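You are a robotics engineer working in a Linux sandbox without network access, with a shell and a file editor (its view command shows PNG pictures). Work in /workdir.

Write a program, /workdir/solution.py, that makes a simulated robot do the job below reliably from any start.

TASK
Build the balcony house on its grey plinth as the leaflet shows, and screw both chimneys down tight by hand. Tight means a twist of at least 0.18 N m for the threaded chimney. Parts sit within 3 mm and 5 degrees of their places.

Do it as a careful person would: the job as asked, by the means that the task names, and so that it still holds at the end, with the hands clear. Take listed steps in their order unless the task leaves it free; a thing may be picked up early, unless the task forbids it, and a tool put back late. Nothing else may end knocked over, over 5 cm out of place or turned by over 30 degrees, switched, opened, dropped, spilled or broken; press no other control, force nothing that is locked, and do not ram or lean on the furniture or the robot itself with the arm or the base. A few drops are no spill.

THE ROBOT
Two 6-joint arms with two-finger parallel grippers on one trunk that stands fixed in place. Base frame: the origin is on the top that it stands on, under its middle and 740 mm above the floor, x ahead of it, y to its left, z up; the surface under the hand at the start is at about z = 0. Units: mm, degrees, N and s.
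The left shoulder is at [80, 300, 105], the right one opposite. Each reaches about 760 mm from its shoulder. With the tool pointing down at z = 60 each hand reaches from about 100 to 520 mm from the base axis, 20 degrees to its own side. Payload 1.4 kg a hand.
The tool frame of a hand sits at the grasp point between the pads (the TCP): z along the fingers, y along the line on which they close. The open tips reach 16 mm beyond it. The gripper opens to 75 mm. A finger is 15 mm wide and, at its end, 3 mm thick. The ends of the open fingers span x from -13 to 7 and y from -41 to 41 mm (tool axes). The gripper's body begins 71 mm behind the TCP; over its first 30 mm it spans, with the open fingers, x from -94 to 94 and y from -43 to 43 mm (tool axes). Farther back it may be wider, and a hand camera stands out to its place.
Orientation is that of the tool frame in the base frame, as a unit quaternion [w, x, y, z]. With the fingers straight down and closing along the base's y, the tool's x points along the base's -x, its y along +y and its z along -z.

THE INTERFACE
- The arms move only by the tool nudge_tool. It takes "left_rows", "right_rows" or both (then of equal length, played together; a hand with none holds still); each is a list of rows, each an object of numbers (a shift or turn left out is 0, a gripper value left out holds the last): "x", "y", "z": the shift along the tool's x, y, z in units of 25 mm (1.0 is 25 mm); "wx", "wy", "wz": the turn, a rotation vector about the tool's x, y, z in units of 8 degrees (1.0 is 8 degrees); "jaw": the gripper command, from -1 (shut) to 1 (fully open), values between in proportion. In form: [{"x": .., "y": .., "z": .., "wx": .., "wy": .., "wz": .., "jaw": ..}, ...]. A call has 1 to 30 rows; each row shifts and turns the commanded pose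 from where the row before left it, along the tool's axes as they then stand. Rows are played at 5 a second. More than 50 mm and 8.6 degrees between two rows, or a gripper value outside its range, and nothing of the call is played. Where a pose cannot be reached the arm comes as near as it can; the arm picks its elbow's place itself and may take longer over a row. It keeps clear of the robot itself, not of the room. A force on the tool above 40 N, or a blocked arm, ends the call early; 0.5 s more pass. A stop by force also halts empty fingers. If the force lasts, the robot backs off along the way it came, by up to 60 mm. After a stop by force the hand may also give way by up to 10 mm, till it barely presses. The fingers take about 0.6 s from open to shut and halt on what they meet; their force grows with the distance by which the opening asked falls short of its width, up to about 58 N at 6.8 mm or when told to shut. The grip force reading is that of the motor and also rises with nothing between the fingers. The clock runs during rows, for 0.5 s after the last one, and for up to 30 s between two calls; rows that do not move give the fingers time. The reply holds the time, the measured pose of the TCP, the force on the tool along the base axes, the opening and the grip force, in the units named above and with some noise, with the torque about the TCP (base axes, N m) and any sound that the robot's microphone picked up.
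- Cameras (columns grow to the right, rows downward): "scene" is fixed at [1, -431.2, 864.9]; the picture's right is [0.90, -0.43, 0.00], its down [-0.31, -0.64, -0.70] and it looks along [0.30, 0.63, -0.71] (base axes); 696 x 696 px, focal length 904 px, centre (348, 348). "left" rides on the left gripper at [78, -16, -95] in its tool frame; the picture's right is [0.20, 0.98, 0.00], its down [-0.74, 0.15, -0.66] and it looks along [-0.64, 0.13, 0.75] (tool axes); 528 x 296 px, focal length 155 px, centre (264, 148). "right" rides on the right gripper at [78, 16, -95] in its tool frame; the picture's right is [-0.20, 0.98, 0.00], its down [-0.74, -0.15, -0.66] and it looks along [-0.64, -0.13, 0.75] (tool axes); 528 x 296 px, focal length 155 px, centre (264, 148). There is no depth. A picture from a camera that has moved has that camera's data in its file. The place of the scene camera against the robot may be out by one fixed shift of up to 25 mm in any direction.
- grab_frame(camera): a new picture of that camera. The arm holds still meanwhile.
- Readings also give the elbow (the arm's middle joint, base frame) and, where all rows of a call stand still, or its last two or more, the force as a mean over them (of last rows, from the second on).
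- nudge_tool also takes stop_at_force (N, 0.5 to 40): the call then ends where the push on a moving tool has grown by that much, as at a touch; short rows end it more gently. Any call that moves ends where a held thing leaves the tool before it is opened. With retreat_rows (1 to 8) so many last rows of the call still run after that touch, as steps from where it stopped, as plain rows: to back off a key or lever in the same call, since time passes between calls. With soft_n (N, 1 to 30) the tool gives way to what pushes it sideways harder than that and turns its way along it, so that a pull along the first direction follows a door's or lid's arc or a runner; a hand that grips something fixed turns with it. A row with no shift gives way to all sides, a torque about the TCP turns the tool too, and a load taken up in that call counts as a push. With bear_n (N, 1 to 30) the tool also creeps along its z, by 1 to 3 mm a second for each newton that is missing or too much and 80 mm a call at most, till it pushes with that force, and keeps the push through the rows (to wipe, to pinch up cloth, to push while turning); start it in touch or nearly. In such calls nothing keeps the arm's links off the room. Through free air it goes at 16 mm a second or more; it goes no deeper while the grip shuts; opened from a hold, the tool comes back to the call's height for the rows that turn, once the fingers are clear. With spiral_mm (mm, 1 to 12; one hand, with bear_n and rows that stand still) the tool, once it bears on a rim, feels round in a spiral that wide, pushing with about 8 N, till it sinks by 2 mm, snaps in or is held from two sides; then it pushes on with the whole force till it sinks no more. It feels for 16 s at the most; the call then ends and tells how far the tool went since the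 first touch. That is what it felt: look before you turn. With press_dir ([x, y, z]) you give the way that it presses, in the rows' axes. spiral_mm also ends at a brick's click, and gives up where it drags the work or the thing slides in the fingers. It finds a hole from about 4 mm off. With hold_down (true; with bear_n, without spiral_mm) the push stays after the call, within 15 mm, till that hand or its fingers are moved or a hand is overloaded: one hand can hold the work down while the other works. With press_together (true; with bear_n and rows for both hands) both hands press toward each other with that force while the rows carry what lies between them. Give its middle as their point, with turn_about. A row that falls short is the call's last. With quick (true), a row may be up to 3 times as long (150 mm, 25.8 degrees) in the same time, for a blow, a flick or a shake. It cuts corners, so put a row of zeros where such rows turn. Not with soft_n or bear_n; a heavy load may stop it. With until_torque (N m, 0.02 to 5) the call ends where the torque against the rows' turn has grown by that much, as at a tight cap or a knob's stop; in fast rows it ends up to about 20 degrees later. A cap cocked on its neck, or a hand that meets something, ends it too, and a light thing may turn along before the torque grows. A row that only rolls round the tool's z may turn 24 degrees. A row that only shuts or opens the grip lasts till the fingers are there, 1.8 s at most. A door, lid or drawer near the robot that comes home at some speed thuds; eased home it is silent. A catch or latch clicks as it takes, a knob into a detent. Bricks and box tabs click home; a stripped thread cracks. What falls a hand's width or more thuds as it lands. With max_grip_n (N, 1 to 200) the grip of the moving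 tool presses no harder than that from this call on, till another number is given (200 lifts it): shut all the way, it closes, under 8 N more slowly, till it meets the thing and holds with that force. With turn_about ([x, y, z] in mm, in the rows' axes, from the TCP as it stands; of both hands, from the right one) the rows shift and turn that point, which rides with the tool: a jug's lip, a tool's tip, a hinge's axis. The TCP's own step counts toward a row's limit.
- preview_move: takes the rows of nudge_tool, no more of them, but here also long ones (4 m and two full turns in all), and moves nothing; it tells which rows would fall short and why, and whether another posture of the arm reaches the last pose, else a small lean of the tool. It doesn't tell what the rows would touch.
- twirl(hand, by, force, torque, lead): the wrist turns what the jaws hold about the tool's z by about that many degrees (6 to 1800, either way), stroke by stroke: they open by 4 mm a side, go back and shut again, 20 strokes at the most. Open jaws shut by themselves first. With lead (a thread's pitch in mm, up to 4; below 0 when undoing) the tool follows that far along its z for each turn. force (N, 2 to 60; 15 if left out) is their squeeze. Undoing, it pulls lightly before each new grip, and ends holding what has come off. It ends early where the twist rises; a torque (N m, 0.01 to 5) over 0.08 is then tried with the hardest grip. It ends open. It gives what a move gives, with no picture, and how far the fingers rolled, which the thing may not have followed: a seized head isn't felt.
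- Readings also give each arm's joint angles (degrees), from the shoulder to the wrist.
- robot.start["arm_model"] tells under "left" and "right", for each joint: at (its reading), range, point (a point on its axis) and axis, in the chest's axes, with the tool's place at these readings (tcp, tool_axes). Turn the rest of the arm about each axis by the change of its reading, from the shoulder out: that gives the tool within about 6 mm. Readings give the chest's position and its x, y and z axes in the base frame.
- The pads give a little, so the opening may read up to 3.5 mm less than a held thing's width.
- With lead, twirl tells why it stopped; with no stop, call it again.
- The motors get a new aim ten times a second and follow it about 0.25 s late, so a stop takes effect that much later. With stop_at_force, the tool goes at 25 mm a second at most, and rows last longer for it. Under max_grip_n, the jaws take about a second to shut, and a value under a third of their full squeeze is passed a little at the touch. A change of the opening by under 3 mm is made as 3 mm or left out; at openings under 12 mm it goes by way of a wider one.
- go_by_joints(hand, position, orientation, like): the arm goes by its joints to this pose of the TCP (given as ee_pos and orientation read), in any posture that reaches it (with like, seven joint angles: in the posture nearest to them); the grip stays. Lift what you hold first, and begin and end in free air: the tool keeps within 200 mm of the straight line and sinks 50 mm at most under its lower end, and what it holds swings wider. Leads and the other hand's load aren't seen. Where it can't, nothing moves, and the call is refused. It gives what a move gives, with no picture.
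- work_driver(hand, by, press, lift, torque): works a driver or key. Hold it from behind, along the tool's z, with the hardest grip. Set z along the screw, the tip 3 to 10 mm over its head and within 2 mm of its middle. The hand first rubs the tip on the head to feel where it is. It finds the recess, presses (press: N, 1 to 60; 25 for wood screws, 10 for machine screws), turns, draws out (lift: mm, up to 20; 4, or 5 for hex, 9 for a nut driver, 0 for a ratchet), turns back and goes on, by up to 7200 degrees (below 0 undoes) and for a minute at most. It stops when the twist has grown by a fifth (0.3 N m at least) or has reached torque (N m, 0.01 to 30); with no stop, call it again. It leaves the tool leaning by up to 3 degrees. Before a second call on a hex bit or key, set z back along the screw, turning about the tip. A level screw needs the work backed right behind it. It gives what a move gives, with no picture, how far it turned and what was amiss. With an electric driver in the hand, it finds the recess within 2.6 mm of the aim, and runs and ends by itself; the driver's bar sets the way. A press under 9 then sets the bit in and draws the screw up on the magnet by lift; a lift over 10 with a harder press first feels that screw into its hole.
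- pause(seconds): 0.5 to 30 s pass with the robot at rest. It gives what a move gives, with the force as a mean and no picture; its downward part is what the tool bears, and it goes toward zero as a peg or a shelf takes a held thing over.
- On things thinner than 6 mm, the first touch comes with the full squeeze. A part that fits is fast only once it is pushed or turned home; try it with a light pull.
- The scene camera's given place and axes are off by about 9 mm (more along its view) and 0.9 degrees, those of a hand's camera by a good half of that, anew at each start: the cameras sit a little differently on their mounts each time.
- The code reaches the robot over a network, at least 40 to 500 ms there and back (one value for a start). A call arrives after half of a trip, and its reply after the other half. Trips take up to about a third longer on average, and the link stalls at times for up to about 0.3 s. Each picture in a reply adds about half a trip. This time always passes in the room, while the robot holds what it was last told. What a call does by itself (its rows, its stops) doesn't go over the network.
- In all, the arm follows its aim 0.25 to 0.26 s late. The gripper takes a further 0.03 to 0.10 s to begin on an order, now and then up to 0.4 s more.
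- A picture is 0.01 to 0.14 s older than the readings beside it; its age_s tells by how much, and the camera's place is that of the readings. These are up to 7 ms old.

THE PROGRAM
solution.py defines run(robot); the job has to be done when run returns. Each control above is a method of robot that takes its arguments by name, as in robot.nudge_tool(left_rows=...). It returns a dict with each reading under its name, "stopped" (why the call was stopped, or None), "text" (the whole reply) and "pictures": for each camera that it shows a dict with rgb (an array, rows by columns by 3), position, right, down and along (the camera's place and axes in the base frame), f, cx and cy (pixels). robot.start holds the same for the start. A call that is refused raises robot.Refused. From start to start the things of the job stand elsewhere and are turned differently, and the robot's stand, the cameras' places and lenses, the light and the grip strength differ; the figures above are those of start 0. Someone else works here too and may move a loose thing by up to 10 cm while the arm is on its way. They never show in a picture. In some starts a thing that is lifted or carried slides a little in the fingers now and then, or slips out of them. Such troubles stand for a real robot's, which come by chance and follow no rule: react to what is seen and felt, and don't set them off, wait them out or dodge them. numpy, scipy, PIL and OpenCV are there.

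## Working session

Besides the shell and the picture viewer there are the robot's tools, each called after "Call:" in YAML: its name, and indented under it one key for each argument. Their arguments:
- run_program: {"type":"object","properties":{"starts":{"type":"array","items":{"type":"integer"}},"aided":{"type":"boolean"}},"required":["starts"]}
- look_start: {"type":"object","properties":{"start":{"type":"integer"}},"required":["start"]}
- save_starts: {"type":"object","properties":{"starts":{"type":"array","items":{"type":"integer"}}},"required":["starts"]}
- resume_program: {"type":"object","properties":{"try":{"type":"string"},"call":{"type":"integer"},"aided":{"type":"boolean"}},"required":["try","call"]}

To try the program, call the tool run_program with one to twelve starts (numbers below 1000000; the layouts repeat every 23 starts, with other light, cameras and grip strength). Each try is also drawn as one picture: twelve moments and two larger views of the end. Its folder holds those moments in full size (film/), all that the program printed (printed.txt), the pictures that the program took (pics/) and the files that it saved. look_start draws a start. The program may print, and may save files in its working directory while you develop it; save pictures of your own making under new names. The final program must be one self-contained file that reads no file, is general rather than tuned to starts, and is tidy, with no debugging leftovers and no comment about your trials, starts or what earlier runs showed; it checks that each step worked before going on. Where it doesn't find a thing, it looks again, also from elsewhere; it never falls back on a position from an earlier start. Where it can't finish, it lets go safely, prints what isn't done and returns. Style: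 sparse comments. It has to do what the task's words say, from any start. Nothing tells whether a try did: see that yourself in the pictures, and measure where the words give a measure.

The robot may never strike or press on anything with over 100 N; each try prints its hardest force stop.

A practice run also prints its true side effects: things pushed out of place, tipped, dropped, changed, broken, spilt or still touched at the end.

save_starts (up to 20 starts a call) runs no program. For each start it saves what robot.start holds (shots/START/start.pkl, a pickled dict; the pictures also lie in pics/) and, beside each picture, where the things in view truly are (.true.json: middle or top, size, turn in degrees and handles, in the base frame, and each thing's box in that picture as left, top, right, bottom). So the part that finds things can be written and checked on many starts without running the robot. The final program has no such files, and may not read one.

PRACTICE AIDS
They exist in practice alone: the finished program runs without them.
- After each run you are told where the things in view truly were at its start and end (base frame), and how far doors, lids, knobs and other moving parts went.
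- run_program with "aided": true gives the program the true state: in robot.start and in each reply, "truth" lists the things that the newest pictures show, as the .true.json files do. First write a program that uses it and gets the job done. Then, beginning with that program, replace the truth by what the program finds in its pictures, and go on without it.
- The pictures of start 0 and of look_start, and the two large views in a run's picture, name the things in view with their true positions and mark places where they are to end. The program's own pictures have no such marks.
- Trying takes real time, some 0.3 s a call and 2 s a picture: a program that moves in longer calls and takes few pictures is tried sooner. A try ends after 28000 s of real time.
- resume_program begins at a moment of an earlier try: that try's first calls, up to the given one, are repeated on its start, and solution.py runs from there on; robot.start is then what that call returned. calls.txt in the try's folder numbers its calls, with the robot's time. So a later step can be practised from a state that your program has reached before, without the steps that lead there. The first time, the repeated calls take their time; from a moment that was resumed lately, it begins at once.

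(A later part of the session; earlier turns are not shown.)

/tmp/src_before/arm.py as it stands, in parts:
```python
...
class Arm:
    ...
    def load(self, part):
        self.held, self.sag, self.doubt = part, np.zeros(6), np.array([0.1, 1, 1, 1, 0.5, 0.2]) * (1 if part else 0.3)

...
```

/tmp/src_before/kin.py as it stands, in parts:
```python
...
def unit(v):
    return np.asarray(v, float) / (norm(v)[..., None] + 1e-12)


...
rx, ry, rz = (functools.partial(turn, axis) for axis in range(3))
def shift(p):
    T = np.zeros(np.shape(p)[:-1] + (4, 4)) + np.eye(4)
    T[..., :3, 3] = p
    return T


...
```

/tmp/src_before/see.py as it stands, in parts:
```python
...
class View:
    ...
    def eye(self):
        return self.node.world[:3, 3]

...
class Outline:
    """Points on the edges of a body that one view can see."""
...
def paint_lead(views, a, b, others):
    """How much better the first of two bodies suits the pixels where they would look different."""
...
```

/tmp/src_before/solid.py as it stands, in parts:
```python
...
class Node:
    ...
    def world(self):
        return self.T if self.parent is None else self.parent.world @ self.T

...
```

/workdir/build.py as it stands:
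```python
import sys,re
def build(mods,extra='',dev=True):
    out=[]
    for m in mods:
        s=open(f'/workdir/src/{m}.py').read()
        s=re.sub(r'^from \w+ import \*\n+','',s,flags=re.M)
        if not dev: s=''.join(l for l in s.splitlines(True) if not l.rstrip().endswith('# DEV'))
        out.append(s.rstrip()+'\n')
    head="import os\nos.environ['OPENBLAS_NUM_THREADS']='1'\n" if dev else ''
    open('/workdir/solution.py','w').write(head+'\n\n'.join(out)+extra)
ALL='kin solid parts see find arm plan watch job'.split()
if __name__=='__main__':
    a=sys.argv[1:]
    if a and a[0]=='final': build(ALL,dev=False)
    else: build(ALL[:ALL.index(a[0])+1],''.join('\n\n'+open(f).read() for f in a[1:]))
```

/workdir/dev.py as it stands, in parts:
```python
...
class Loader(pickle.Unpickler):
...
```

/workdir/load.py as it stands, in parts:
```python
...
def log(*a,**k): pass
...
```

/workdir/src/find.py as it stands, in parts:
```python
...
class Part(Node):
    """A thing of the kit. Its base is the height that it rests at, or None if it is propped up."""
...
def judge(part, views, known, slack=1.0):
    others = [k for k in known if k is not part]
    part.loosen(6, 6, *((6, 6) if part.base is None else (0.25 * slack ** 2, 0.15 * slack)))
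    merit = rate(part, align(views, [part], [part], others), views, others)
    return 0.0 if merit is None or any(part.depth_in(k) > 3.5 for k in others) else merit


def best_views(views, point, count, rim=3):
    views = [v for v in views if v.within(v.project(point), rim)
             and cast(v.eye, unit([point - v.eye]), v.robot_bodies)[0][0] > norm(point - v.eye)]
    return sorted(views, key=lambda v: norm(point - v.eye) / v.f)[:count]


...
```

```bash
cd /workdir && sed -n 300,545p src/job.py
```

```text
            tool = raised(part.world @ leg.grasp, on_top if step.release else 0)
            opening = 0 if step.release else opening_for(leg.width + 1.5 * aside)
            if last or self.strain(arm, tool, opening, self.things([part]), 45) == np.inf:
                return self.amiss.add(step)
            self.travel(self.use(arm), arm.joints(raised(tool, 45)), opening)
            arm.settle(tool, 0.8, 8)
            arm.jaws(0)
            if high >= SEAT_PLAY:
                self.lower(arm, tool, -high - 6, 4)
                arm.ease()
            arm.jaws(opening)
            arm.line(raised(arm.tool, 50))

    def screw(self, step):
        """Gives a chimney some strokes, and small steps once it grows snug, till it is tight."""
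        arm, part = self.use(self.builder()), self.fitted[step].part
        width = PINCHES["chimney"][0][2]
        opening, outward = opening_for(width), heading(part.middle - arm.foot)

        def tools(yaw, height=0.0):
            return shift(part.middle + (7 + height) * UP) @ rz(yaw) @ ry(180 - lean) @ shift(-PAD * UP)

        def swing(a, b, height, **options):
            arc = np.linspace(a, b, math.ceil(abs(b - a) / 7.6 + 0.01) + 1)[1:]
            return arm.play(arm.joints(tools(arc, height)), touching=height < 0, **options)

        ways = []
        for lean, start in itertools.product(TURNING_LEAN + np.array([0, -7, 7, 14]), outward + np.arange(15, 76, 15)):
            arc = tools(start - np.linspace(0, STROKE, 7))
            ways.append((self.strain(arm, arc, opening, self.things([part]), 35).max(), lean, start))
        cost, lean, start = min(ways, key=lambda way: way[0])
        if cost == np.inf:
            raise Setback("there is no room to turn the chimney")
        yaw = start - (start - heading(part.world[:, 0])) % 45
        self.travel(arm, arm.joints(tools(yaw, 35)), opening)
        arm.settle(tools(yaw, 20), 2.0)
        twists = []
        for stroke in range(6):
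            if stroke:
                swing(yaw, start, 0)
                yaw = start
            if norm((arm.tool - tools(yaw))[:3, 3] * (1, 1, 0.4)) > 1.6:
                arm.settle(tools(yaw), 1.2, 12)
            arm.jaws(0)
            if abs(arm.width - width) > 5.5:
                raise Setback("the chimney is not between the fingers")
            first = heading(arm.tool[:, 2])
            if not twists or twists[-1] < SNUG:
                swing(yaw, start - STROKE, -2, until_torque=SNUG)
                twists.append(arm.torque[2])
                yaw += wrap(heading(arm.tool[:, 2]) - yaw)
            while yaw > start - STROKE + 3 and not is_tight(twists):
                swing(yaw, yaw - 7.5, -2)
                twists.append(arm.torque[2])
                yaw -= 7.5
            if twists[-1] > SNUG:
                arm.ease()
            angle = wrap(first - heading(arm.tool[:, 2]))
            part.T = raised(part.T @ rz(-angle), -angle / 360)
            self.turned[step] += angle
            log("stroke", self.turned[step], arm.width, np.array(twists[-8:]), (arm.tool - tools(yaw))[:3, 3])  # DEV
            arm.jaws(opening)
            if is_tight(twists):
                break
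        arm.line(raised(arm.tool, 35))
        high = self.gauge(arm, step, (0, 2.2, THREAD_START))
        if high is None:
            del self.fitted[step], self.turned[step]
            self.lose(part, "has come off its rod")
        if is_tight(twists):
            if high > 3 and self.turned[step] < 900:
                raise Setback("the chimney binds before it is down")
            self.tight.add(step)
        elif self.turned[step] > 3000:
            raise Setback("the chimney does not come tight")

    def slide_plinth(self):
        drag, plinth = self.drag, self.plinth
        arm, opening = drag.arm, opening_for(drag.width)
        self.grip(arm, plinth, drag.grasp, opening, drag.width)
        grasp = inv(plinth.world) @ arm.tool
        tools = drag.path @ grasp
        arm.play(arm.joints(np.concatenate([straight(a, b, 4)[1:] for a, b in zip(tools, tools[1:])])), touching=True)
        lag = (tools[-1] - arm.tool)[:3, 3].clip(-15, 15) * (1, 1, 0)
        log("lag", lag)  # DEV
        if norm(lag) > 5:
            arm.line(shift(lag) @ tools[-1], 4, touching=True)
        arm.ease()
        plinth.T, self.drag, self.reserved = arm.tool @ inv(grasp), None, self.reserved[-2:]
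        log("dragged", twist(inv(drag.path[-1]) @ plinth.T), arm.width)  # DEV
        arm.jaws(opening)
        arm.line(raised(arm.tool, TABLE_RISE))
        self.refind_house([self.look(arm), self.scene()])

    def prepare_site(self):
        if self.drag is None:
            self.drag = self.plan_drag(self.plinth)
            self.reserved = [hulls("plinth", T)[0] for T in self.drag.path] + [
                capsule(np.eye(4), self.drag.path[-1][:3, 3], self.drag.arm.foot, 45)]
            log("drag planned", apart(self.drag.path[0], self.drag.path[-1]))  # DEV
        in_way = [p for p in self.loose() if not p.racked and sweep_gaps(self.drag.path[None, 1:], p)[0] < 6]
        if in_way:
            self.carry(self.next_leg(in_way[0]))
        else:
            self.slide_plinth()

    def carry(self, leg, step=None):
        log("LEG", leg.part.name, leg.arm.hand, "final" if leg.final else leg.place[:2, 3], "pinch", apply(leg.grasp, PAD * UP), "lean", np.degrees(np.arccos(-leg.grasp[2, 2])), self.dbg)  # DEV
        self.pick(leg)
        if not leg.final:
            place = leg.place @ leg.twin
            self.check_room(leg.arm, self.tool_for(leg.arm, place), place @ leg.grasp, TABLE_RISE)
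            return self.set_down(leg.arm, place, leg.rest @ leg.twin)
        try:
            self.fit(leg, step)
        except Setback:
            if not self.slipped(leg.arm) or norm((leg.part.world - self.seat(step))[:2, 3]) > 25:
                raise
        self.let_go(leg.arm, min(step.entry + OVER_ENTRY, 60))
        self.adopt(leg, step)

    def adopt(self, leg, step):
        part, seat, self.fitted[step] = leg.part, self.seat(step), leg
        twin = rz(heading((inv(seat) @ part.T)[:, 0])) if step.name == "chimney" else leg.twin
        part.T, part.parent = inv(self.plinth.world) @ seat @ twin, self.plinth
        self.confirm(step)

    def undone(self):
        return [step for step in STEPS if step not in (self.tight if step.name == "chimney" else self.fitted)]

    def advance(self, step):
        if not self.surveyed:
            return self.survey()
        if step in self.fitted:
            return self.screw(step)
        parts = [part for part in self.loose() if part.name == step.name]
        if not parts:
            raise Setback(f"the {step.name} is not to be found")
        if not self.fitted and not self.handy(self.plinth, 7):
            return self.prepare_site()
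        seat = self.seat(step)
        part = min(parts, key=lambda p: norm(p.middle - seat[:3, 3]) - 1000 * bool(self.leg and p is self.leg.part))
        level = raised(part.world, seat[2, 3] - part.world[2, 3])
        distance, angle = apart(level, seat @ twins(step.name))
        if self.leg and self.leg.final and self.leg.part.name == step.name and self.setbacks < 4 and (
                distance[0] < 3 and angle.min() < (23 if step.name == "chimney" else 10)):
            return self.adopt(self.leg._replace(part=part), step)
        self.carry(self.next_leg(part, raised(seat, step.release), step.entry - step.release + OVER_ENTRY), step)

    def clear_hands(self):
        for arm in self.arms:
            if arm.held:
                arm.jaws(0)
            if self.slipped(arm):
                self.forget(arm.held)
                arm.load(None)
            cramped = self.clearance(arm, arm.q[None], arm.width, self.obstacles(arm), self.unknown_height)[0] < 8
            if cramped and not arm.held:
                arm.jaws(opening_for(arm.width) if arm.squeeze > 5 else arm.width)
                arm.line(backed(arm.tool, np.clip(self.unknown_height + 30 - arm.tool[2, 3], 50, 130)), 14)
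            if arm.held:
                arm.line(raised(arm.tool, 20), 10)
                self.put_aside(arm)

    def recover(self, step):
        """Frees the hands after a setback, and finds the house and the parts again."""
        self.drag = None
        self.clear_hands()
        if not self.surveyed:
            return
        fell = self.just_lost
        if not fell and self.named("plinth"):
            self.refind_house(self.views_of(self.plinth.middle, 2, 300) + [self.scene()])
        self.search({step.name} - {part.name for part in self.loose()} if step not in self.fitted else ())
        rail, balusters = ([s for s in self.fitted if s.name == name] for name in ("handrail", "baluster"))
        for easily_upset in (rail or balusters) * fell:
            self.confirm(easily_upset)

    def build(self):
        shaken, left = False, len(STEPS)
        for _ in range(200):
            checkpoint(self)  # DEV
            if len(self.undone()) < left:
                self.setbacks, left = 0, len(self.undone())
            if not left or self.setbacks > MOST_SETBACKS:
                break
            try:
                if shaken:
                    self.recover(self.undone()[0])
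                shaken = False
                try:
                    self.advance(self.undone()[0])
                except Stuck as stuck:
                    self.work_loose(stuck.part)
            except Exception as why:
                print("Setback:", why)
                log(traceback.format_exc()) if not isinstance(why, Setback) else 0  # DEV
                log("SETBACK", why); versus_truth(self)  # DEV
                self.setbacks, shaken = self.setbacks + 1, True

    def look_over(self):
        """Sees from the front that the fitted parts are still in their places."""
        arm, front = self.use(self.builder()), apply(self.plinth.world, (0, -50, 110))
        postures, ways = self.lookouts(arm, front, 330)
        sight = unit(apply_all(inv(arm.model(postures)[-1] @ arm.mount()), front[None])[:, 0])
        self.travel(arm, postures[(ways @ self.plinth.world[:3, 1] + abs(sight[:, 1] + 0.45)).argmin()], FULLY_OPEN)
        views = [self.look(arm), self.scene()]
        self.refind_house(views)
        outlines = align(views, self.house(), [view.node for view in views], self.parts, FINE[2:])
        for step, leg in self.fitted.items():
            merit = rate(leg.part, outlines, views, self.parts, 0.5)
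            log("look over", step.name, merit, getattr(leg.part, "dbg", 0), level=2)  # DEV
            if merit is not None and merit < 0.12:
                self.amiss.add(step)
        snap("over", views, outlines)  # DEV

    def finish(self):
        actions = [self.clear_hands, self.clear_hands, self.put_straight_down if self.undone() else self.look_over]
        for action in actions + [functools.partial(self.park, arm) for arm in self.arms]:
                action()
        left = [f"{step.name} not quite home" for step in self.amiss] + [
            f"{step.name} not {'tight' if step in self.fitted else 'fitted'}" for step in self.undone()]
        print("Not done: " + ", ".join(left) if left else "The house is built and both chimneys are tight.")
    def dev_relative(self, part, step): relative_truth(self, part, step)  # DEV


def rest_height(step):
    return THREAD_START if step.name == "chimney" else 0.0


def is_tight(twists):
    """Tight by two readings in a row, or by a lasting lower one when the house turns along."""
    return sum(twists[-2:]) > 2 * TIGHT or len(twists) > 4 and min(twists[-5:]) > 0.22


def run(robot):
    cv2.setNumThreads(1)
    job = Job(robot)
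    job.build()
    job.finish()
```

```bash
cd /workdir && ls runs/033_start120 | head -80; cat replay.py | head -60; cat load.py; cat pick.py; grep -n "def paint_lead" -A28 src/see.py; grep -n "def colour_agreement" -A25 src/see.py
```

```text
calls.txt
ck_0.pkl
ck_1029.pkl
ck_105.pkl
ck_123.pkl
ck_1237.pkl
ck_1250.pkl
ck_1295.pkl
ck_1487.pkl
ck_150.pkl
ck_1632.pkl
ck_1831.pkl
ck_186.pkl
ck_2034.pkl
ck_223.pkl
ck_2234.pkl
ck_2426.pkl
ck_270.pkl
ck_294.pkl
ck_337.pkl
ck_346.pkl
ck_556.pkl
ck_784.pkl
ck_796.pkl
ck_838.pkl
ck_88.pkl
film
film.png
log.txt
moves.pkl
pics
printed.txt
s_0094_refindplinth.jpg
s_0109_refindgroundstorey.jpg
s_0114_holdgroundstorey.jpg
s_0117_holdgroundstorey.jpg
s_0128_refindgroundstorey.jpg
s_0133_holdgroundstorey.jpg
s_0137_holdgroundstorey.jpg
s_0144_holdgroundstorey.jpg
s_0154_holdgroundstorey.jpg
s_0156_holdgroundstorey.jpg
s_0178_refindgroundstorey.jpg
s_0183_holdgroundstorey.jpg
s_0186_holdgroundstorey.jpg
s_0189_holdgroundstorey.jpg
s_0192_holdgroundstorey.jpg
s_0215_refindgroundstorey.jpg
s_0222_holdgroundstorey.jpg
s_0248_locatedgroundstorey.jpg
s_0253_refindgroundstorey.jpg
s_0258_holdgroundstorey.jpg
s_0261_holdgroundstorey.jpg
s_0277_refindgroundstorey.jpg
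s_0284_holdgroundstorey.jpg
s_0286_holdgroundstorey.jpg
s_0301_refindgroundstorey.jpg
s_0308_holdgroundstorey.jpg
s_0312_holdgroundstorey.jpg
s_0320_holdgroundstorey.jpg
s_0337_gaugegroundstorey.jpg
s_0342_refinddoor.jpg
s_0371_locateddoor.jpg
s_0376_refinddoor.jpg
s_0381_holddoor.jpg
s_0385_holddoor.jpg
s_0389_holddoor.jpg
s_0401_holddoor.jpg
s_0412_holddoor.jpg
s_0419_holddoor.jpg
s_0427_holddoor.jpg
s_0436_holddoor.jpg
s_0442_holddoor.jpg
s_0450_holddoor.jpg
s_0461_holddoor.jpg
s_0468_holddoor.jpg
s_0476_holddoor.jpg
s_0484_holddoor.jpg
s_0496_holddoor.jpg
s_0505_holddoor.jpg
exec(open('/workdir/load.py').read())
import glob
class Tape:
    """Pictures of a run by call number."""
    def __init__(s,run):
        s.run=run; d=f'/workdir/runs/{run}'
        grabs=[int(l.split()[0]) for l in open(d+'/calls.txt') if 'grab_frame' in l]
        pics=sorted((f for f in glob.glob(d+'/pics/*.png') if not f.split('/')[-1].startswith('000_')),key=lambda f:int(f.split('/')[-1].split('_')[0]))
        s.ok=len(grabs)==len(pics); s.pics=dict(zip(grabs,pics)); s.log=open(d+'/log.txt').read().splitlines() if os.path.exists(d+'/log.txt') else []
    def grab_frame(s,camera):
        j=json.load(open(s.f[:-3]+'json')); j['rgb']=cv2.imread(s.f)[...,::-1].copy()
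        return {'pictures':{camera:j}}
    def last(s,n,cam):
        return [f for k,f in s.pics.items() if k<=n and cam in f.split('/')[-1]][-1]
    def view(s,job,n,arm=None,f=None):
        job.robot=s; s.f=f or s.last(n,arm.hand if arm else 'scene')
        return job.look(arm) if arm else job.scene()
def snap(*a): pass
import sys,os,re; sys.path.insert(0,'/workdir')
import build
exec(''.join(re.sub(r'^from \w+ import \*\n+','',open(f'/workdir/src/{m}.py').read(),flags=8)+'\n' for m in build.ALL)+open('/workdir/dev.py').read())
def log(*a,**k): pass
def ck(run,n):
    job=Loader(open(f'/workdir/runs/{run}/ck_{n}.pkl','rb')).load()
    for a in job.arms: a.rest_reach=getattr(a,'rest_reach',REST_FOLDED)
    return job
import sys,glob,json,cv2,numpy as np
d=sys.argv[1]; T=[]
crop=eval(sys.argv[2])
for n in sys.argv[3:]:
    f=glob.glob(f'/workdir/runs/{d}/pics/{int(n):03d}_*.png')[0]
    im=cv2.imread(f)
    if crop and im.shape[0]<400: im=im[crop[1]:crop[3],crop[0]:crop[2]]
    s=min(528/im.shape[1],396/im.shape[0]); im=cv2.resize(im,None,fx=s,fy=s,interpolation=cv2.INTER_CUBIC)
    im=np.pad(im,((0,396-im.shape[0]),(0,528-im.shape[1]),(0,0))); cv2.putText(im,f.split('/')[-1][:-4],(5,18),0,0.55,(0,255,0),2); T.append(im)
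while len(T)%3: T.append(0*T[0])
cv2.imwrite('/workdir/v/m.jpg',np.vstack([np.hstack(T[k:k+3]) for k in range(0,len(T),3)]))
258:def paint_lead(views, a, b, others):
259-    """How much better the first of two bodies suits the pixels where they would look different."""
260-    leads = [np.zeros(30)]
261-    for view in views:
262-        uv = view.project(np.concatenate([apply(body.world, body.shape.corners) for body in (a, b)])).clip(0, view.size)
263-        uv = lattice(*(np.arange(low, high + 1, 1.5) for low, high in zip(uv.min(0), uv.max(0)))).reshape(-1, 2)
264-        paints = np.array([cast(view.eye, view.rays(uv), [body, *others, *view.robot_bodies])[1] for body in (a, b)])
265-        odds = np.log(view.paints(lookup(view.rgb, uv))[paints, np.arange(len(uv))] + 0.05)
266-        leads.append((odds[0] - odds[1])[paints[0] != paints[1]])
267-    return np.concatenate(leads).mean()
268-
269-
270-class Matcher:
271-    """Scores many poses at once against a picture's edges and the borders of one paint."""
272-
273-    def __init__(self, view, paint=None):
274-        self.view, self.field, self.blurred = view, view.grain, {}
275-        if paint is not None:
276-            area = view.paint_maps[paint].astype(np.float32) / 255
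277-            slopes = [cv2.Sobel(area, -1, *d, scale=0.4) for d in ((1, 0), (0, 1))]
278-            self.field = cv2.merge([view.grain, *slopes])
279-
280-    def search(self, bodies, node, spread, others=(), blurs=(3.5, 2.4, 1.6, 1.0), count=2000):
281-        view = self.view
282-        outlines = [Outline(view, b, [*bodies, *others], gap=4) for b in bodies]
283-        P, n, w, inward = (np.concatenate(x) for x in zip(*[
284-            (apply(o.body.world, o.points), o.pixels()[1], o.weight, o.inward) for o in outlines]))
285-        if len(P) < 4:
286-            return 0.0
240:def colour_agreement(views, body, others):
241-    """The share of a body that shows its own paint, small patches counting for more."""
242-    seen, expected = np.zeros((2, ROBOT + 1))
243-    for view in views:
244-        uv = view.project(apply(body.world, body.shape.corners)).clip(0, view.size)
245-        low, high = uv.min(0), uv.max(0)
246-        uv = lattice(*np.linspace(low, high, 20).T).reshape(-1, 2)
247-        _, paint, _, which = cast(view.eye, view.rays(uv), [body, *others, *view.robot_bodies])
248-        uv, paint = uv[which == 0], paint[which == 0]
249-        area = np.prod(high - low) ** 0.75
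250-        np.add.at(expected, paint, area)
251-        odds = view.paints(lookup(view.rgb, uv))[paint, np.arange(len(uv))]
252-        np.add.at(seen, paint, area * np.minimum(2 * odds, 1))
253-    weight = np.sqrt(expected)
254-    weight[STEEL] = 0
255-    return (seen / (expected + 1e-9)) @ weight / (weight.sum() + 1e-9)
256-
257-
258-def paint_lead(views, a, b, others):
259-    """How much better the first of two bodies suits the pixels where they would look different."""
260-    leads = [np.zeros(30)]
261-    for view in views:
262-        uv = view.project(np.concatenate([apply(body.world, body.shape.corners) for body in (a, b)])).clip(0, view.size)
263-        uv = lattice(*(np.arange(low, high + 1, 1.5) for low, high in zip(uv.min(0), uv.max(0)))).reshape(-1, 2)
264-        paints = np.array([cast(view.eye, view.rays(uv), [body, *others, *view.robot_bodies])[1] for body in (a, b)])
265-        odds = np.log(view.paints(lookup(view.rgb, uv))[paints, np.arange(len(uv))] + 0.05)
```

View /workdir/runs/033_start120/s_0248_locatedgroundstorey.jpg

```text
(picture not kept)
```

```bash
cd /workdir && ls runs/033_start120 | grep -v "^s_\|^ck_"; cat dev.py | head -120; ls runs/*/views_* 2>/dev/null | wc -l
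```

```text
calls.txt
film
film.png
log.txt
moves.pkl
pics
printed.txt
solution.py
truth.pkl
views_1273.pkl
views_248.pkl
views_371.pkl
views_820.pkl
import pickle, time, json, sys, io, traceback
cv2.setNumThreads(1)
np.set_printoptions(precision=2, suppress=True, linewidth=220, legacy='1.25')
sys.path.insert(0, '/workdir')
from vw import overlay, mont
NAME={'house plinth':'plinth','ground storey':'ground storey','upper storey':'upper storey','balcony floor':'floor','tiled roof':'roof','handrail':'handrail','baluster':'baluster','threaded chimney':'chimney','house door':'door','balcony shutter':'shutter'}
import ctypes; TRIM = ctypes.CDLL(None).malloc_trim
class Enough(BaseException): pass
class Proxy:
    def __init__(s, robot): s.r = robot; s.n = 0; s.start = robot.start; s.Refused = robot.Refused; s.clock = 0; s.truth = None
    def __getattr__(s, name):
        def call(**k):
            if os.path.exists('/workdir/STOP') or os.path.exists('STOP'): raise Enough('stop file')
            TRIM(0)
            out = getattr(s.r, name)(**k); s.n += 1; s.clock = out.get('clock', s.clock); s.truth = out.get('truth', s.truth)
            TRUTH.append((s.n, [(NAME[t['name']], t['centre'], t['yaw']) for t in s.truth or [] if t['name'] in NAME]))
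            if out.get('stopped'): log('STOPPED', out['stopped'])
            for line in out.get('text', '').splitlines():
                if not line.startswith(('clock', 'left_', 'right_', 'chest', 'stopped', 'stops so far')) and 'joints allow' not in line and name != 'grab_frame': log('HEARD', line[:200])
            return out
        return call
PROXY = None; TRUTH = []
def log(*a, level=1):
    a = [round(float(x), 2) if isinstance(x, (float, np.floating)) else np.array(x, float) if isinstance(x, tuple) else x for x in a]
    with open('log.txt', 'a') as f: print(f'[{PROXY.n} {PROXY.clock:.0f}s cpu{time.process_time():.0f}]' if level == 1 else '    ', *a, file=f)
def snap(tag, views, outlines=()):
    mont([overlay(v, outlines, size=(520, 400)) for v in views], 3, f's_{PROXY.n:04d}_{tag.replace(" ", "")}.jpg')
class Saver(pickle.Pickler):
    def persistent_id(s, o):
        if isinstance(o, Proxy): return 'PROXY'
        if isinstance(o, type) and globals().get(o.__name__) is o: return o.__name__
        if isinstance(o, Shape):
            for k, v in SHAPES.items():
                if v is o: return 'shape:' + k
class Loader(pickle.Unpickler):
    def persistent_load(s, k): return SHAPES[k[6:]] if k.startswith('shape:') else globals()[k]
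def save(o, name):
    with open(name, 'wb') as f: Saver(f).dump(o)
def checkpoint(job):
    job.dev_shots = None; save(job, f'ck_{PROXY.n}.pkl')
def versus_truth(job):
    out = []
    for p in job.parts:
        c = [t for t in PROXY.truth or [] if NAME.get(t['name']) == p.name]
        if c:
            t = min(c, key=lambda t: norm(p.middle - t['centre'])); d = p.middle - t['centre']
            out.append(f"{p.name[:3]} {d[0]:.0f},{d[1]:.0f},{d[2]:.0f}" + (f"/{wrap(heading(p.world[:, 0]) - t['yaw'], 360 / SYMMETRY.get(p.name, 1)):.0f}" if p.name != 'baluster' else ''))
    log('vs truth', ' | '.join(out))
def relative_truth(job, part, step):
    tr = PROXY.truth or []
    pl = [t for t in tr if t['name'] == 'house plinth']; c = [t for t in tr if NAME.get(t['name']) == part.name]
    if pl and c:
        t = min(c, key=lambda t: norm(part.middle - t['centre'])); P = shift(np.subtract(pl[0]['centre'], (0, 0, 106))) @ rz(pl[0]['yaw'])
        seat = apply(inv(job.plinth.world) @ job.seat(step), part.shape.middle)
        log('   TRUE rel', apply(inv(P), t['centre']) - seat, wrap(t['yaw'] - pl[0]['yaw']), 'tilt', t.get('tilt'), 'est', apply(inv(job.plinth.world), part.middle) - seat, rotvec((inv(job.plinth.world) @ part.world)[:3, :3]) if part.name not in SYMMETRY else '', 'plinth', pl[0]['centre'], pl[0]['yaw'])
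MOVES = []
def record(arm, n): MOVES.append((PROXY.n, arm.hand, n, getattr(arm, 'wanted', arm.q), arm.q, arm.aim, arm.sag, arm.force, arm.held.name if arm.held else None))
def keep_views(job, views):
    if len([f for f in os.listdir('.') if f.startswith('views_')]) < 8: save((job, views, PROXY.truth), f'views_{PROXY.n}.pkl')
def final_truth(job):
    seen = {}
    for t in PROXY.truth or []: seen[t['name'], tuple(t['centre'])] = t
    pl = [t for t in seen.values() if t['name'] == 'house plinth'][0]
    P = shift(np.subtract(pl['centre'], (0, 0, 106))) @ rz(pl['yaw'])
    log('FINAL', ' | '.join(f"{NAME[t['name']][:3]} {np.round(apply(inv(P), t['centre']), 1)} {wrap(t['yaw'] - pl['yaw']):.0f} t{t.get('tilt')}" for t in seen.values() if t['name'] in NAME))
CFG = json.load(open('/workdir/cfg.json'))
START = os.getcwd().split('start')[-1]
LUCK = np.random.default_rng([CFG.get('seed', 0), int(START) if START.isdigit() else 0])
_haul, _advance = Job.haul, Job.advance
def haul(self, arm, tool, droop=0.0):
    name = arm.held.name; self.dev_drops = getattr(self, 'dev_drops', [])
    if self.dev_drops.count(name) < CFG.get('inject', {}).get(START, []).count(name[:3]) and self.leg.final:
        self.dev_drops.append(name)
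        path = self.low_route(arm, tool, droop); k = min(len(path) - 2, int(len(path) * LUCK.uniform(0.4, 1.4)))
        arm.play(path[:k]); log('INJECT', name, k, len(path), arm.held.middle)
        arm.play(path[k:k + 2], arm.width + 12); arm.jaws(0)
        raise Setback('injected drop')
    _haul(self, arm, tool, droop)
def advance(self, step):
    if STEPS.index(step) >= CFG.get('steps', 99) or PROXY.clock > CFG.get('clock', 1e9): raise Enough('enough')
    if CFG.get('noscrew') and START in CFG['noscrew'] and step in self.fitted: return self.tight.add(step)
    self.dev_shoves = getattr(self, 'dev_shoves', [])
    if START in CFG.get('shove', []) and step.name in getattr(self, 'dev_drops', []) and step.name not in self.dev_shoves:
        c = [p for p in self.loose() if p.name == step.name]
        if c: self.dev_shoves.append(step.name); self.shove_next = True; raise Stuck(c[-1])
    _advance(self, step)
Job.haul, Job.advance = haul, advance
def run(robot):
    global PROXY
    PROXY = Proxy(robot)
    try:
        if robot.start.get('clock', 1) > 0:
            f = open('/workdir/resume.txt').read().split(); PROXY.n = int(f[1])
            job = Loader(open(f'/workdir/runs/{f[0]}/ck_{f[1]}.pkl', 'rb')).load()
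            job.amiss = set()
            if CFG.get('confirm'): job.confirm(list(job.fitted)[-1])
        else:
            job = Job(PROXY)
        job.build()
        job.finish()
        if PROXY.truth and not job.undone(): final_truth(job)
    except (Exception, Enough): log(traceback.format_exc())
    pickle.dump(MOVES, open('moves.pkl', 'wb')); pickle.dump(TRUTH, open('truth.pkl', 'wb'))
198
```

```bash
cd /workdir && cat > t_flip.py <<'EOF'
exec(open('/workdir/load.py').read())
import glob, multiprocessing as mp
def snap(*a): pass
def one(f):
    run,n=f.split('/')[-2],int(f.split('_')[-1][:-4])
    L=[l for l in open(f'/workdir/runs/{run}/log.txt') if l.startswith(f'[{n} ') and 'located' in l and 'storey' in l]
    if not L: return
    try: job,views,truth=Loader(open(f,'rb')).load()
    except Exception as e: return f'{run} {n} unloadable {e}'
    name='ground storey' if 'ground' in L[-1] else 'upper storey'
    ps=[p for p in job.parts if p.name==name and p.parent is None]
    if not ps: return
    part=ps[-1]; others=[p for p in job.parts if p is not part]
    try:
        near=best_views(views,part.middle,7)
        m=part.shape.middle; out=[]
        for T in (np.eye(4),ry(180),rz(180),rx(180)):
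            o=Part(name,part.world@shift(m)@T@shift(-m),part.base); me=judge(o,near,others)
            if not out: first=o
            out.append((round(me,2),round(me*sum(Outline(v,o,others).weight.sum() for v in near)**.5,1),round(paint_lead(near,first,o,others),2),round(paint_lead(views,first,o,others),2)))
        face=[round(float(-unit(v.eye-part.middle)@part.world[:3,1]),2) for v in near]
    except Exception as e: return f'{run} {n} err {e}'
    t=[t for t in truth or [] if t['name']==name]
    return f"{run} {n} {name[:3]} up {part.world[2,:3].round(1)} tilt {t[0].get('tilt') if t else '?'} {out} face {max(face)}"
with mp.Pool(6) as p:
    for r in p.imap(one,sorted(glob.glob('/workdir/runs/*/views_*.pkl'))):
        if r: print(r)
EOF
nproc; timeout 550 python t_flip.py 2>&1 | cut -c1-230
```

```text
2
019_start29 112 gro up [-0.  0.  1.] tilt 0 [(0.81, 22.4, 0.0, 0.0), (0.67, 20.9, 0.85, 0.96), (0.36, 10.3, 1.73, 1.54), (0.41, 13.3, 1.75, 1.6)] face 0.79
019_start39 79 upp up [ 0. -0.  1.] tilt 0 [(0.73, 19.4, 0.0, 0.0), (0.66, 18.9, 1.74, 1.75), (0.35, 6.8, 2.25, 2.23), (0.29, 6.4, 2.4, 2.39)] face 0.78
020_start42 194 gro up [0.6 0.8 0. ] tilt 90 [(0.65, 18.3, 0.0, 0.0), (0.57, 17.6, 1.29, 1.33), (0.23, 8.6, 2.24, 2.3), (0.21, 8.7, 2.18, 2.26)] face 0.23
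020_start45 239 gro up [0. 0. 1.] tilt 0 [(0.67, 20.7, 0.0, 0.0), (0.54, 19.0, 1.35, 1.35), (0.4, 10.9, 1.9, 1.73), (0.38, 11.9, 2.08, 1.93)] face 0.44
020_start51 243 upp up [ 0. -1. -0.] tilt 90 [(0.67, 27.1, 0.0, 0.0), (0.57, 21.7, 1.94, 1.94), (0.31, 8.7, 2.3, 2.31), (0.31, 8.3, 2.18, 2.19)] face 0.92
020_start57 261 upp up [-0. -0.  1.] tilt 0 [(0.73, 24.7, 0.0, 0.0), (0.67, 24.6, 1.95, 2.0), (0.18, 6.0, 2.21, 2.2), (0.15, 5.4, 2.29, 2.28)] face 0.56
020_start57 296 upp up [-0.  0.  1.] tilt 0 [(0.75, 20.5, 0.0, 0.0), (0.69, 21.4, 0.64, 0.67), (0.3, 9.7, 2.01, 1.97), (0.25, 8.9, 2.06, 2.07)] face 0.05
023_start61 109 gro up [ 0. -0.  1.] tilt 0 [(0.63, 20.9, 0.0, 0.0), (0.5, 19.0, 1.46, 1.48), (0.26, 9.3, 2.05, 2.01), (0.27, 10.9, 2.17, 2.13)] face 0.42
023_start81 275 upp up [0. 0. 1.] tilt 0 [(0.71, 27.2, 0.0, 0.0), (0.64, 26.6, 1.68, 1.75), (0.32, 8.6, 2.38, 2.31), (0.28, 8.6, 2.51, 2.48)] face 0.74
027_start62 339 gro up [-0. -0.  1.] tilt 0 [(0.7, 22.8, 0.0, 0.0), (0.55, 20.4, 2.22, 2.3), (0.31, 9.6, 1.6, 1.66), (0.34, 11.9, 1.62, 1.67)] face 0.46
027_start62 79 upp up [-0.  0.  1.] tilt 0 [(0.72, 20.9, 0.0, 0.0), (0.66, 20.8, 1.92, 1.92), (0.38, 7.8, 2.44, 2.42), (0.32, 7.5, 2.5, 2.48)] face 0.79
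032_start105 111 gro up [ 0. -0.  1.] tilt 0 [(0.57, 17.8, 0.0, 0.0), (0.46, 16.5, 0.82, 0.8), (0.21, 6.5, 1.6, 1.51), (0.24, 8.4, 1.65, 1.58)] face 0.37
032_start114 210 gro up [-0.  0. -1.] tilt 0 [(0.73, 24.5, 0.0, 0.0), (0.73, 21.4, -0.73, -0.85), (0.24, 10.8, 2.47, 2.47), (0.25, 10.5, 2.41, 2.4)] face -0.25
033_start105 180 gro up [ 0. -0.  1.] tilt 0 [(0.6, 17.1, 0.0, 0.0), (0.53, 17.6, 1.58, 1.63), (0.29, 9.5, 1.37, 1.37), (0.26, 9.7, 1.74, 1.75)] face 0.36
033_start105 381 upp up [ 0. -0.  1.] tilt 0 [(0.69, 21.4, 0.0, 0.0), (0.61, 21.3, 1.89, 1.91), (0.16, 5.5, 1.78, 1.73), (0.15, 5.5, 1.95, 1.92)] face 0.62
033_start110 132 gro up [ 0. -0.  1.] tilt 0 [(0.69, 24.1, 0.0, 0.0), (0.53, 20.9, 1.55, 1.56), (0.28, 9.7, 1.82, 1.77), (0.27, 10.4, 1.95, 1.94)] face 0.49
033_start111 163 gro up [ 0. -0.  1.] tilt 0 [(0.65, 22.7, 0.0, 0.0), (0.51, 20.7, 1.27, 1.31), (0.2, 6.6, 2.18, 2.12), (0.27, 10.0, 2.44, 2.39)] face 0.45
033_start118 72 upp up [-0.  0.  1.] tilt 0 [(0.76, 14.8, 0.0, 0.0), (0.72, 15.7, 1.66, 1.65), (0.33, 5.5, 2.37, 2.31), (0.27, 5.2, 2.41, 2.43)] face 0.44
033_start120 248 gro up [-0. -0. -1.] tilt 0 [(0.67, 21.0, 0.0, 0.0), (0.71, 19.1, -0.48, -0.76), (0.28, 10.0, 1.89, 1.83), (0.28, 9.1, 1.69, 1.62)] face 0.1
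033_start122 155 gro up [0. 0. 1.] tilt 0 [(0.78, 24.0, 0.0, 0.0), (0.57, 19.8, 1.97, 1.96), (0.4, 10.8, 2.27, 2.23), (0.38, 11.9, 2.36, 2.33)] face 0.45
```

```bash
cd /workdir && ls -t *.py | head -30; cat t_ratio.py
```

```text
t_flip.py
solution.py
swivel.py
e4.py
t7.py
t6.py
t5.py
t4.py
dev.py
e3.py
t3.py
t2.py
t1.py
e2.py
t_ratio.py
t_misread.py
replay.py
e1.py
feel2.py
feelstats.py
pick.py
holdstats.py
nearfoot.py
load.py
grasp_stats.py
relay.py
seq.py
giveup.py
t_rest2.py
t_rest.py
import glob,re,numpy as np,collections
num=r'-?\d+\.?\d*(?:e-?\d+)?'
R=collections.defaultdict(list)
for f in sorted(glob.glob('runs/0[23]*/log.txt')+glob.glob('runs/019*/log.txt')):
    s=open(f).read()
    if 'reviewed' not in s: continue
    a=s[s.index('first sight'):s.index('reviewed')]
    for m in re.finditer(r'reading (\D+) \[(.*)',a):
        v=np.array([float(x) for x in re.findall(num,m[2])]).reshape(-1,2); o=np.sort(v[:,0])[::-1]
        if len(v)>1: R[m[1]].append((round(o[1]/(o[0]+1e-9),2),round(o[0]),f[5:-8]))
    b=s[s.index('reviewed'):s.index('calibrated')] if 'calibrated' in s else ''
    x=re.search(r'reviewed \d+ \d+ (.*)',b); y=re.search(r'hunted (.*)',b)
    if x and x[1]!='[]': print(f[5:-8],x[1],y[1] if y[1]!='[]' else '',end=' ; ')
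print()
for k,v in R.items(): print(k,len(v),np.percentile([x[0] for x in v],[0,50,90,100]),sorted(v)[-4:],'least',sorted(x[1] for x in v)[:4])
```

```bash
cd /workdir && cat t_misread.py; sed -n 1,80p src/see.py
```

```text
exec(open('/workdir/replay.py').read())
def leads(part,views,job):
    others=[k for k in job.parts if k is not part]
    return [paint_lead(views,o,part,others) for o in readings(part) if o.name!=part.name or part.off(o.T)>1]
out=collections.defaultdict(list)
for run in sorted(r.split('/')[-1] for p in sys.argv[1:] for r in glob.glob(f'runs/{p}*')):
    t=Tape(run)
    if not t.ok or not t.log: continue
    n0=0; part=None
    for l in t.log:
        m=re.match(r'\[(\d+) .*?\] (?:LEG (.*?) (left|right) |drag planned)',l)
        if m and os.path.exists(f'runs/{run}/ck_{m[1]}.pkl'):
            name=m[2] or 'plinth'; part=None
            if name in SYMMETRY: continue
            job=ck(run,int(m[1])); 
            if not job.named(name): continue
            arm=job.arms[m[3]=='right'] if m[3] else job.builder(); part=job.named(name)[0]; views=[]
            arm.other.q=rest_joints(arm.other); arm.other.node.T=arm.other.model(arm.other.q)[-1]; arm.width=float(opening_for(PINCHES[name][0][2]))
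        m=re.match(r'\[(\d+) .*?\] refind ',l)
        if m and part and len(views)<2:
            views.append(t.view(job,int(m[1]),arm))
            part.ground(2.5,2.5); o=align(views,[part],[part]+[v.node for v in views],job.parts,FINE)
            if agreement(o)[0]<0.3: part=None; continue
            a=max(leads(part,views,job)); T=part.T
            part.T=T@shift(part.shape.middle)@rz(180)@shift(-part.shape.middle); part.ground(4,4); align(views,[part],[part],job.parts,FINE)
            b=max(leads(part,views,job)); part.T=T
            out[part.name,len(views)].append((a,b))
            if a>0.1: print(run,m[1],part.name,len(views),round(a,2),round(b,2))
for k,v in sorted(out.items()):
    v=np.array(v); print(k,len(v),'true',np.percentile(v[:,0],[0,50,90,100]),'flipped',np.percentile(v[:,1],[0,10,25,50,100]))
Screwing (run 014): pitch 1 mm, ~1470 deg to seat, then torque_z reading rises 0.0064 Nm/deg (running 0.04+-0.025, sticking noise 0.07); house turns at 0.45; no crack at 0.46. 90 deg strokes at lean 42 feasible (+-60). Sim ~1.9 s real per sim s with whole house.
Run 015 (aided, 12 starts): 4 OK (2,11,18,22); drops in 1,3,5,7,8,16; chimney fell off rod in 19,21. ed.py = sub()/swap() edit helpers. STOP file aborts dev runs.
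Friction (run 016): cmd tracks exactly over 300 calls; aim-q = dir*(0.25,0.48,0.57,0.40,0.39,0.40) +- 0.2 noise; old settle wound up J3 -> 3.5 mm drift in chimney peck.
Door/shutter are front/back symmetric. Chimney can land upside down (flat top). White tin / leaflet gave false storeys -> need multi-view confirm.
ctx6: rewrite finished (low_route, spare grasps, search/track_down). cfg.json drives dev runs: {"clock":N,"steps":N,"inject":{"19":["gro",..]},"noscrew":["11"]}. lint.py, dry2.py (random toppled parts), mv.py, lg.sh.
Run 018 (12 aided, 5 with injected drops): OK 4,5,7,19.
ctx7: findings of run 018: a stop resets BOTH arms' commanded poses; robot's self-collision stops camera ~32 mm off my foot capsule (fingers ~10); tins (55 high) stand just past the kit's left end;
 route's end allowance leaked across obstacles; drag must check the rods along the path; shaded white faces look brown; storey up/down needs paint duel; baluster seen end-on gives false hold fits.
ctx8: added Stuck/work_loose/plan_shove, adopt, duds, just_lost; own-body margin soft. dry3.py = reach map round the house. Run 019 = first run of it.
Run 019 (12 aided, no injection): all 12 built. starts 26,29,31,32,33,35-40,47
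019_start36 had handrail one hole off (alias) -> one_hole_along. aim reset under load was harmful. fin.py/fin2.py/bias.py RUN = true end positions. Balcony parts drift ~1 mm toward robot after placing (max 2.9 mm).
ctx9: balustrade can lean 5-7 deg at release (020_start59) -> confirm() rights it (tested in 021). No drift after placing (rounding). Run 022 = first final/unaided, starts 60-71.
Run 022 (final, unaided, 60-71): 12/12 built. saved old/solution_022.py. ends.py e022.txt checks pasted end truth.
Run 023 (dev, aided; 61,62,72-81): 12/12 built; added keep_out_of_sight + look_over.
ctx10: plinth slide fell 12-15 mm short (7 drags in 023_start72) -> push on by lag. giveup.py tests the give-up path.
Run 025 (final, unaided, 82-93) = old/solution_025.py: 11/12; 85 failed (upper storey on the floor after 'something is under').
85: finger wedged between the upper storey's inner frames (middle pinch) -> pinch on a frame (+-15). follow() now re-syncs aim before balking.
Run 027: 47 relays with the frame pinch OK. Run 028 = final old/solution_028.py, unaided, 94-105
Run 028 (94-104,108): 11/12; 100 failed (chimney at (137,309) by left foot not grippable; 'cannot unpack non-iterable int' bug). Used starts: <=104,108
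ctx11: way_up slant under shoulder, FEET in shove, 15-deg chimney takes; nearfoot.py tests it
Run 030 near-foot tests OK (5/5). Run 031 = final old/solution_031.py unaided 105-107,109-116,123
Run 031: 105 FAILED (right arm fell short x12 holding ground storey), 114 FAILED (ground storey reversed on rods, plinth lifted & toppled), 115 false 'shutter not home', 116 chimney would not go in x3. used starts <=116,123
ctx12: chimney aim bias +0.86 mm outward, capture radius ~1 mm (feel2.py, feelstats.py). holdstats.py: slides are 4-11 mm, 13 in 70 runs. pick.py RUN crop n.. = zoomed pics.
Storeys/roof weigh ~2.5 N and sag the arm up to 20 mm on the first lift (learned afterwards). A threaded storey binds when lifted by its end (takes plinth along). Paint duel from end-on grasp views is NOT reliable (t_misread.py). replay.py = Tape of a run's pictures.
from parts import *

# ---------------------------------------------------------------- pictures and model fitting

OPPONENT = np.array([[1 / 3, 1 / 3, 1 / 3], [1.0, -1.0, 0.0], [-0.45, -0.45, 0.9]], np.float32)
# Log colours against the table's: lightness and its spread, hue, saturation, its change with
# lightness, its spread, and the spread across the hue.
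TONES = {NOTHING: (-0.1, 0.25, -55, 0.0, 0.0, 0.016, 0.02),
         WHITE: (0.3, 0.36, -56, 0.055, -0.08, 0.022, 0.02),
         STONE: (-0.2, 0.28, -53, 0.16, -0.06, 0.034, 0.02),
         BLUE: (-1.0, 0.55, 113, 0.42, -0.08, 0.17, 0.06),
         RED: (-0.8, 0.55, -29, 0.89, -0.22, 0.22, 0.045),
         BROWN: (-0.85, 0.3, -44, 0.6, -0.3, 0.1, 0.035),
         CLAY: (-0.4, 0.33, -40, 0.72, -0.22, 0.085, 0.03),
         GREEN: (-0.57, 0.5, -139, 0.27, -0.14, 0.085, 0.08),
         YELLOW: (-0.15, 0.45, -72, 0.55, -0.31, 0.11, 0.04),
         WOOD: (-0.27, 0.38, -57, 0.5, -0.12, 0.075, 0.028)}
SHADED = 0.3


def camera_pose(picture):
    u, _, v = np.linalg.svd(np.array([picture["right"], picture["down"], picture["along"]]).T)
    T = shift(picture["position"])
    T[:3, :3] = u @ v
    return T


def lookup(image, uv, how=cv2.INTER_LINEAR):
    flat = (uv.reshape(-1, 2) - 0.5).clip(-9, 9999)
    grid = np.zeros((len(flat) // 128 * 128 + 128, 2), np.float32)
    grid[:len(flat)] = flat
    out = cv2.remap(image, grid.reshape(-1, 128, 2), None, how, borderMode=cv2.BORDER_REPLICATE)
    return out.reshape(len(grid), -1)[:len(flat)].reshape(uv.shape[:-1] + image.shape[2:])


def lattice(*ranges):
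    return np.stack(np.meshgrid(*ranges, indexing="ij"), -1).astype(float)


def log_colour(rgb):
    return np.log(rgb + np.float32(8)) @ OPPONENT.T


class View:
    def __init__(self, picture, node, robot_bodies=(), grey=None):
        self.rgb, self.f = np.asarray(picture["rgb"]), picture["f"]
        self.centre = np.array([picture["cx"], picture["cy"]])
        self.size = np.array(self.rgb.shape[1::-1])
        self.node, self.robot_bodies, self.grey = node, list(robot_bodies), grey

    @property
    def eye(self):
        return self.node.world[:3, 3]

    @property
    @functools.lru_cache(3)
    def image(self):
        return cv2.GaussianBlur(cv2.transform(self.rgb.astype(np.float32), OPPONENT), (0, 0), 0.55)

    @property
    @functools.lru_cache(2)
    def grain(self):
        """The edges' strength and direction, the angle doubled."""
        gx, gy = (cv2.Sobel(self.image, -1, *d, scale=1 / 8) for d in ((1, 0), (0, 1)))
        xx, yy, xy = (cv2.transform(a, np.ones((1, 3))) for a in (gx * gx, gy * gy, gx * gy))
        k = 1 / (xx + yy + (0.06 * (self.image[..., 0] + 30)) ** 2)
        return cv2.merge([(xx - yy) * k, 2 * xy * k])

    @property
    @functools.lru_cache(2)
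    def paint_maps(self):
        return np.concatenate([(255 * self.paints(rows)).astype(np.uint8) for rows in
                               np.array_split(cv2.GaussianBlur(self.rgb, (0, 0), 0.7), 12)], 1)

    def paints(self, rgb):
        """How likely each paint is for these colours."""
        light, a, b = np.moveaxis(log_colour(rgb) - np.float32(self.grey), -1, 0).copy()
        odds = np.zeros((ROBOT + 1,) + light.shape, np.float32)
        for paint, (l0, dl, hue, s0, slope, ds, dh) in TONES.items():
            c, s = math.cos(math.radians(hue)), math.sin(math.radians(hue))
```

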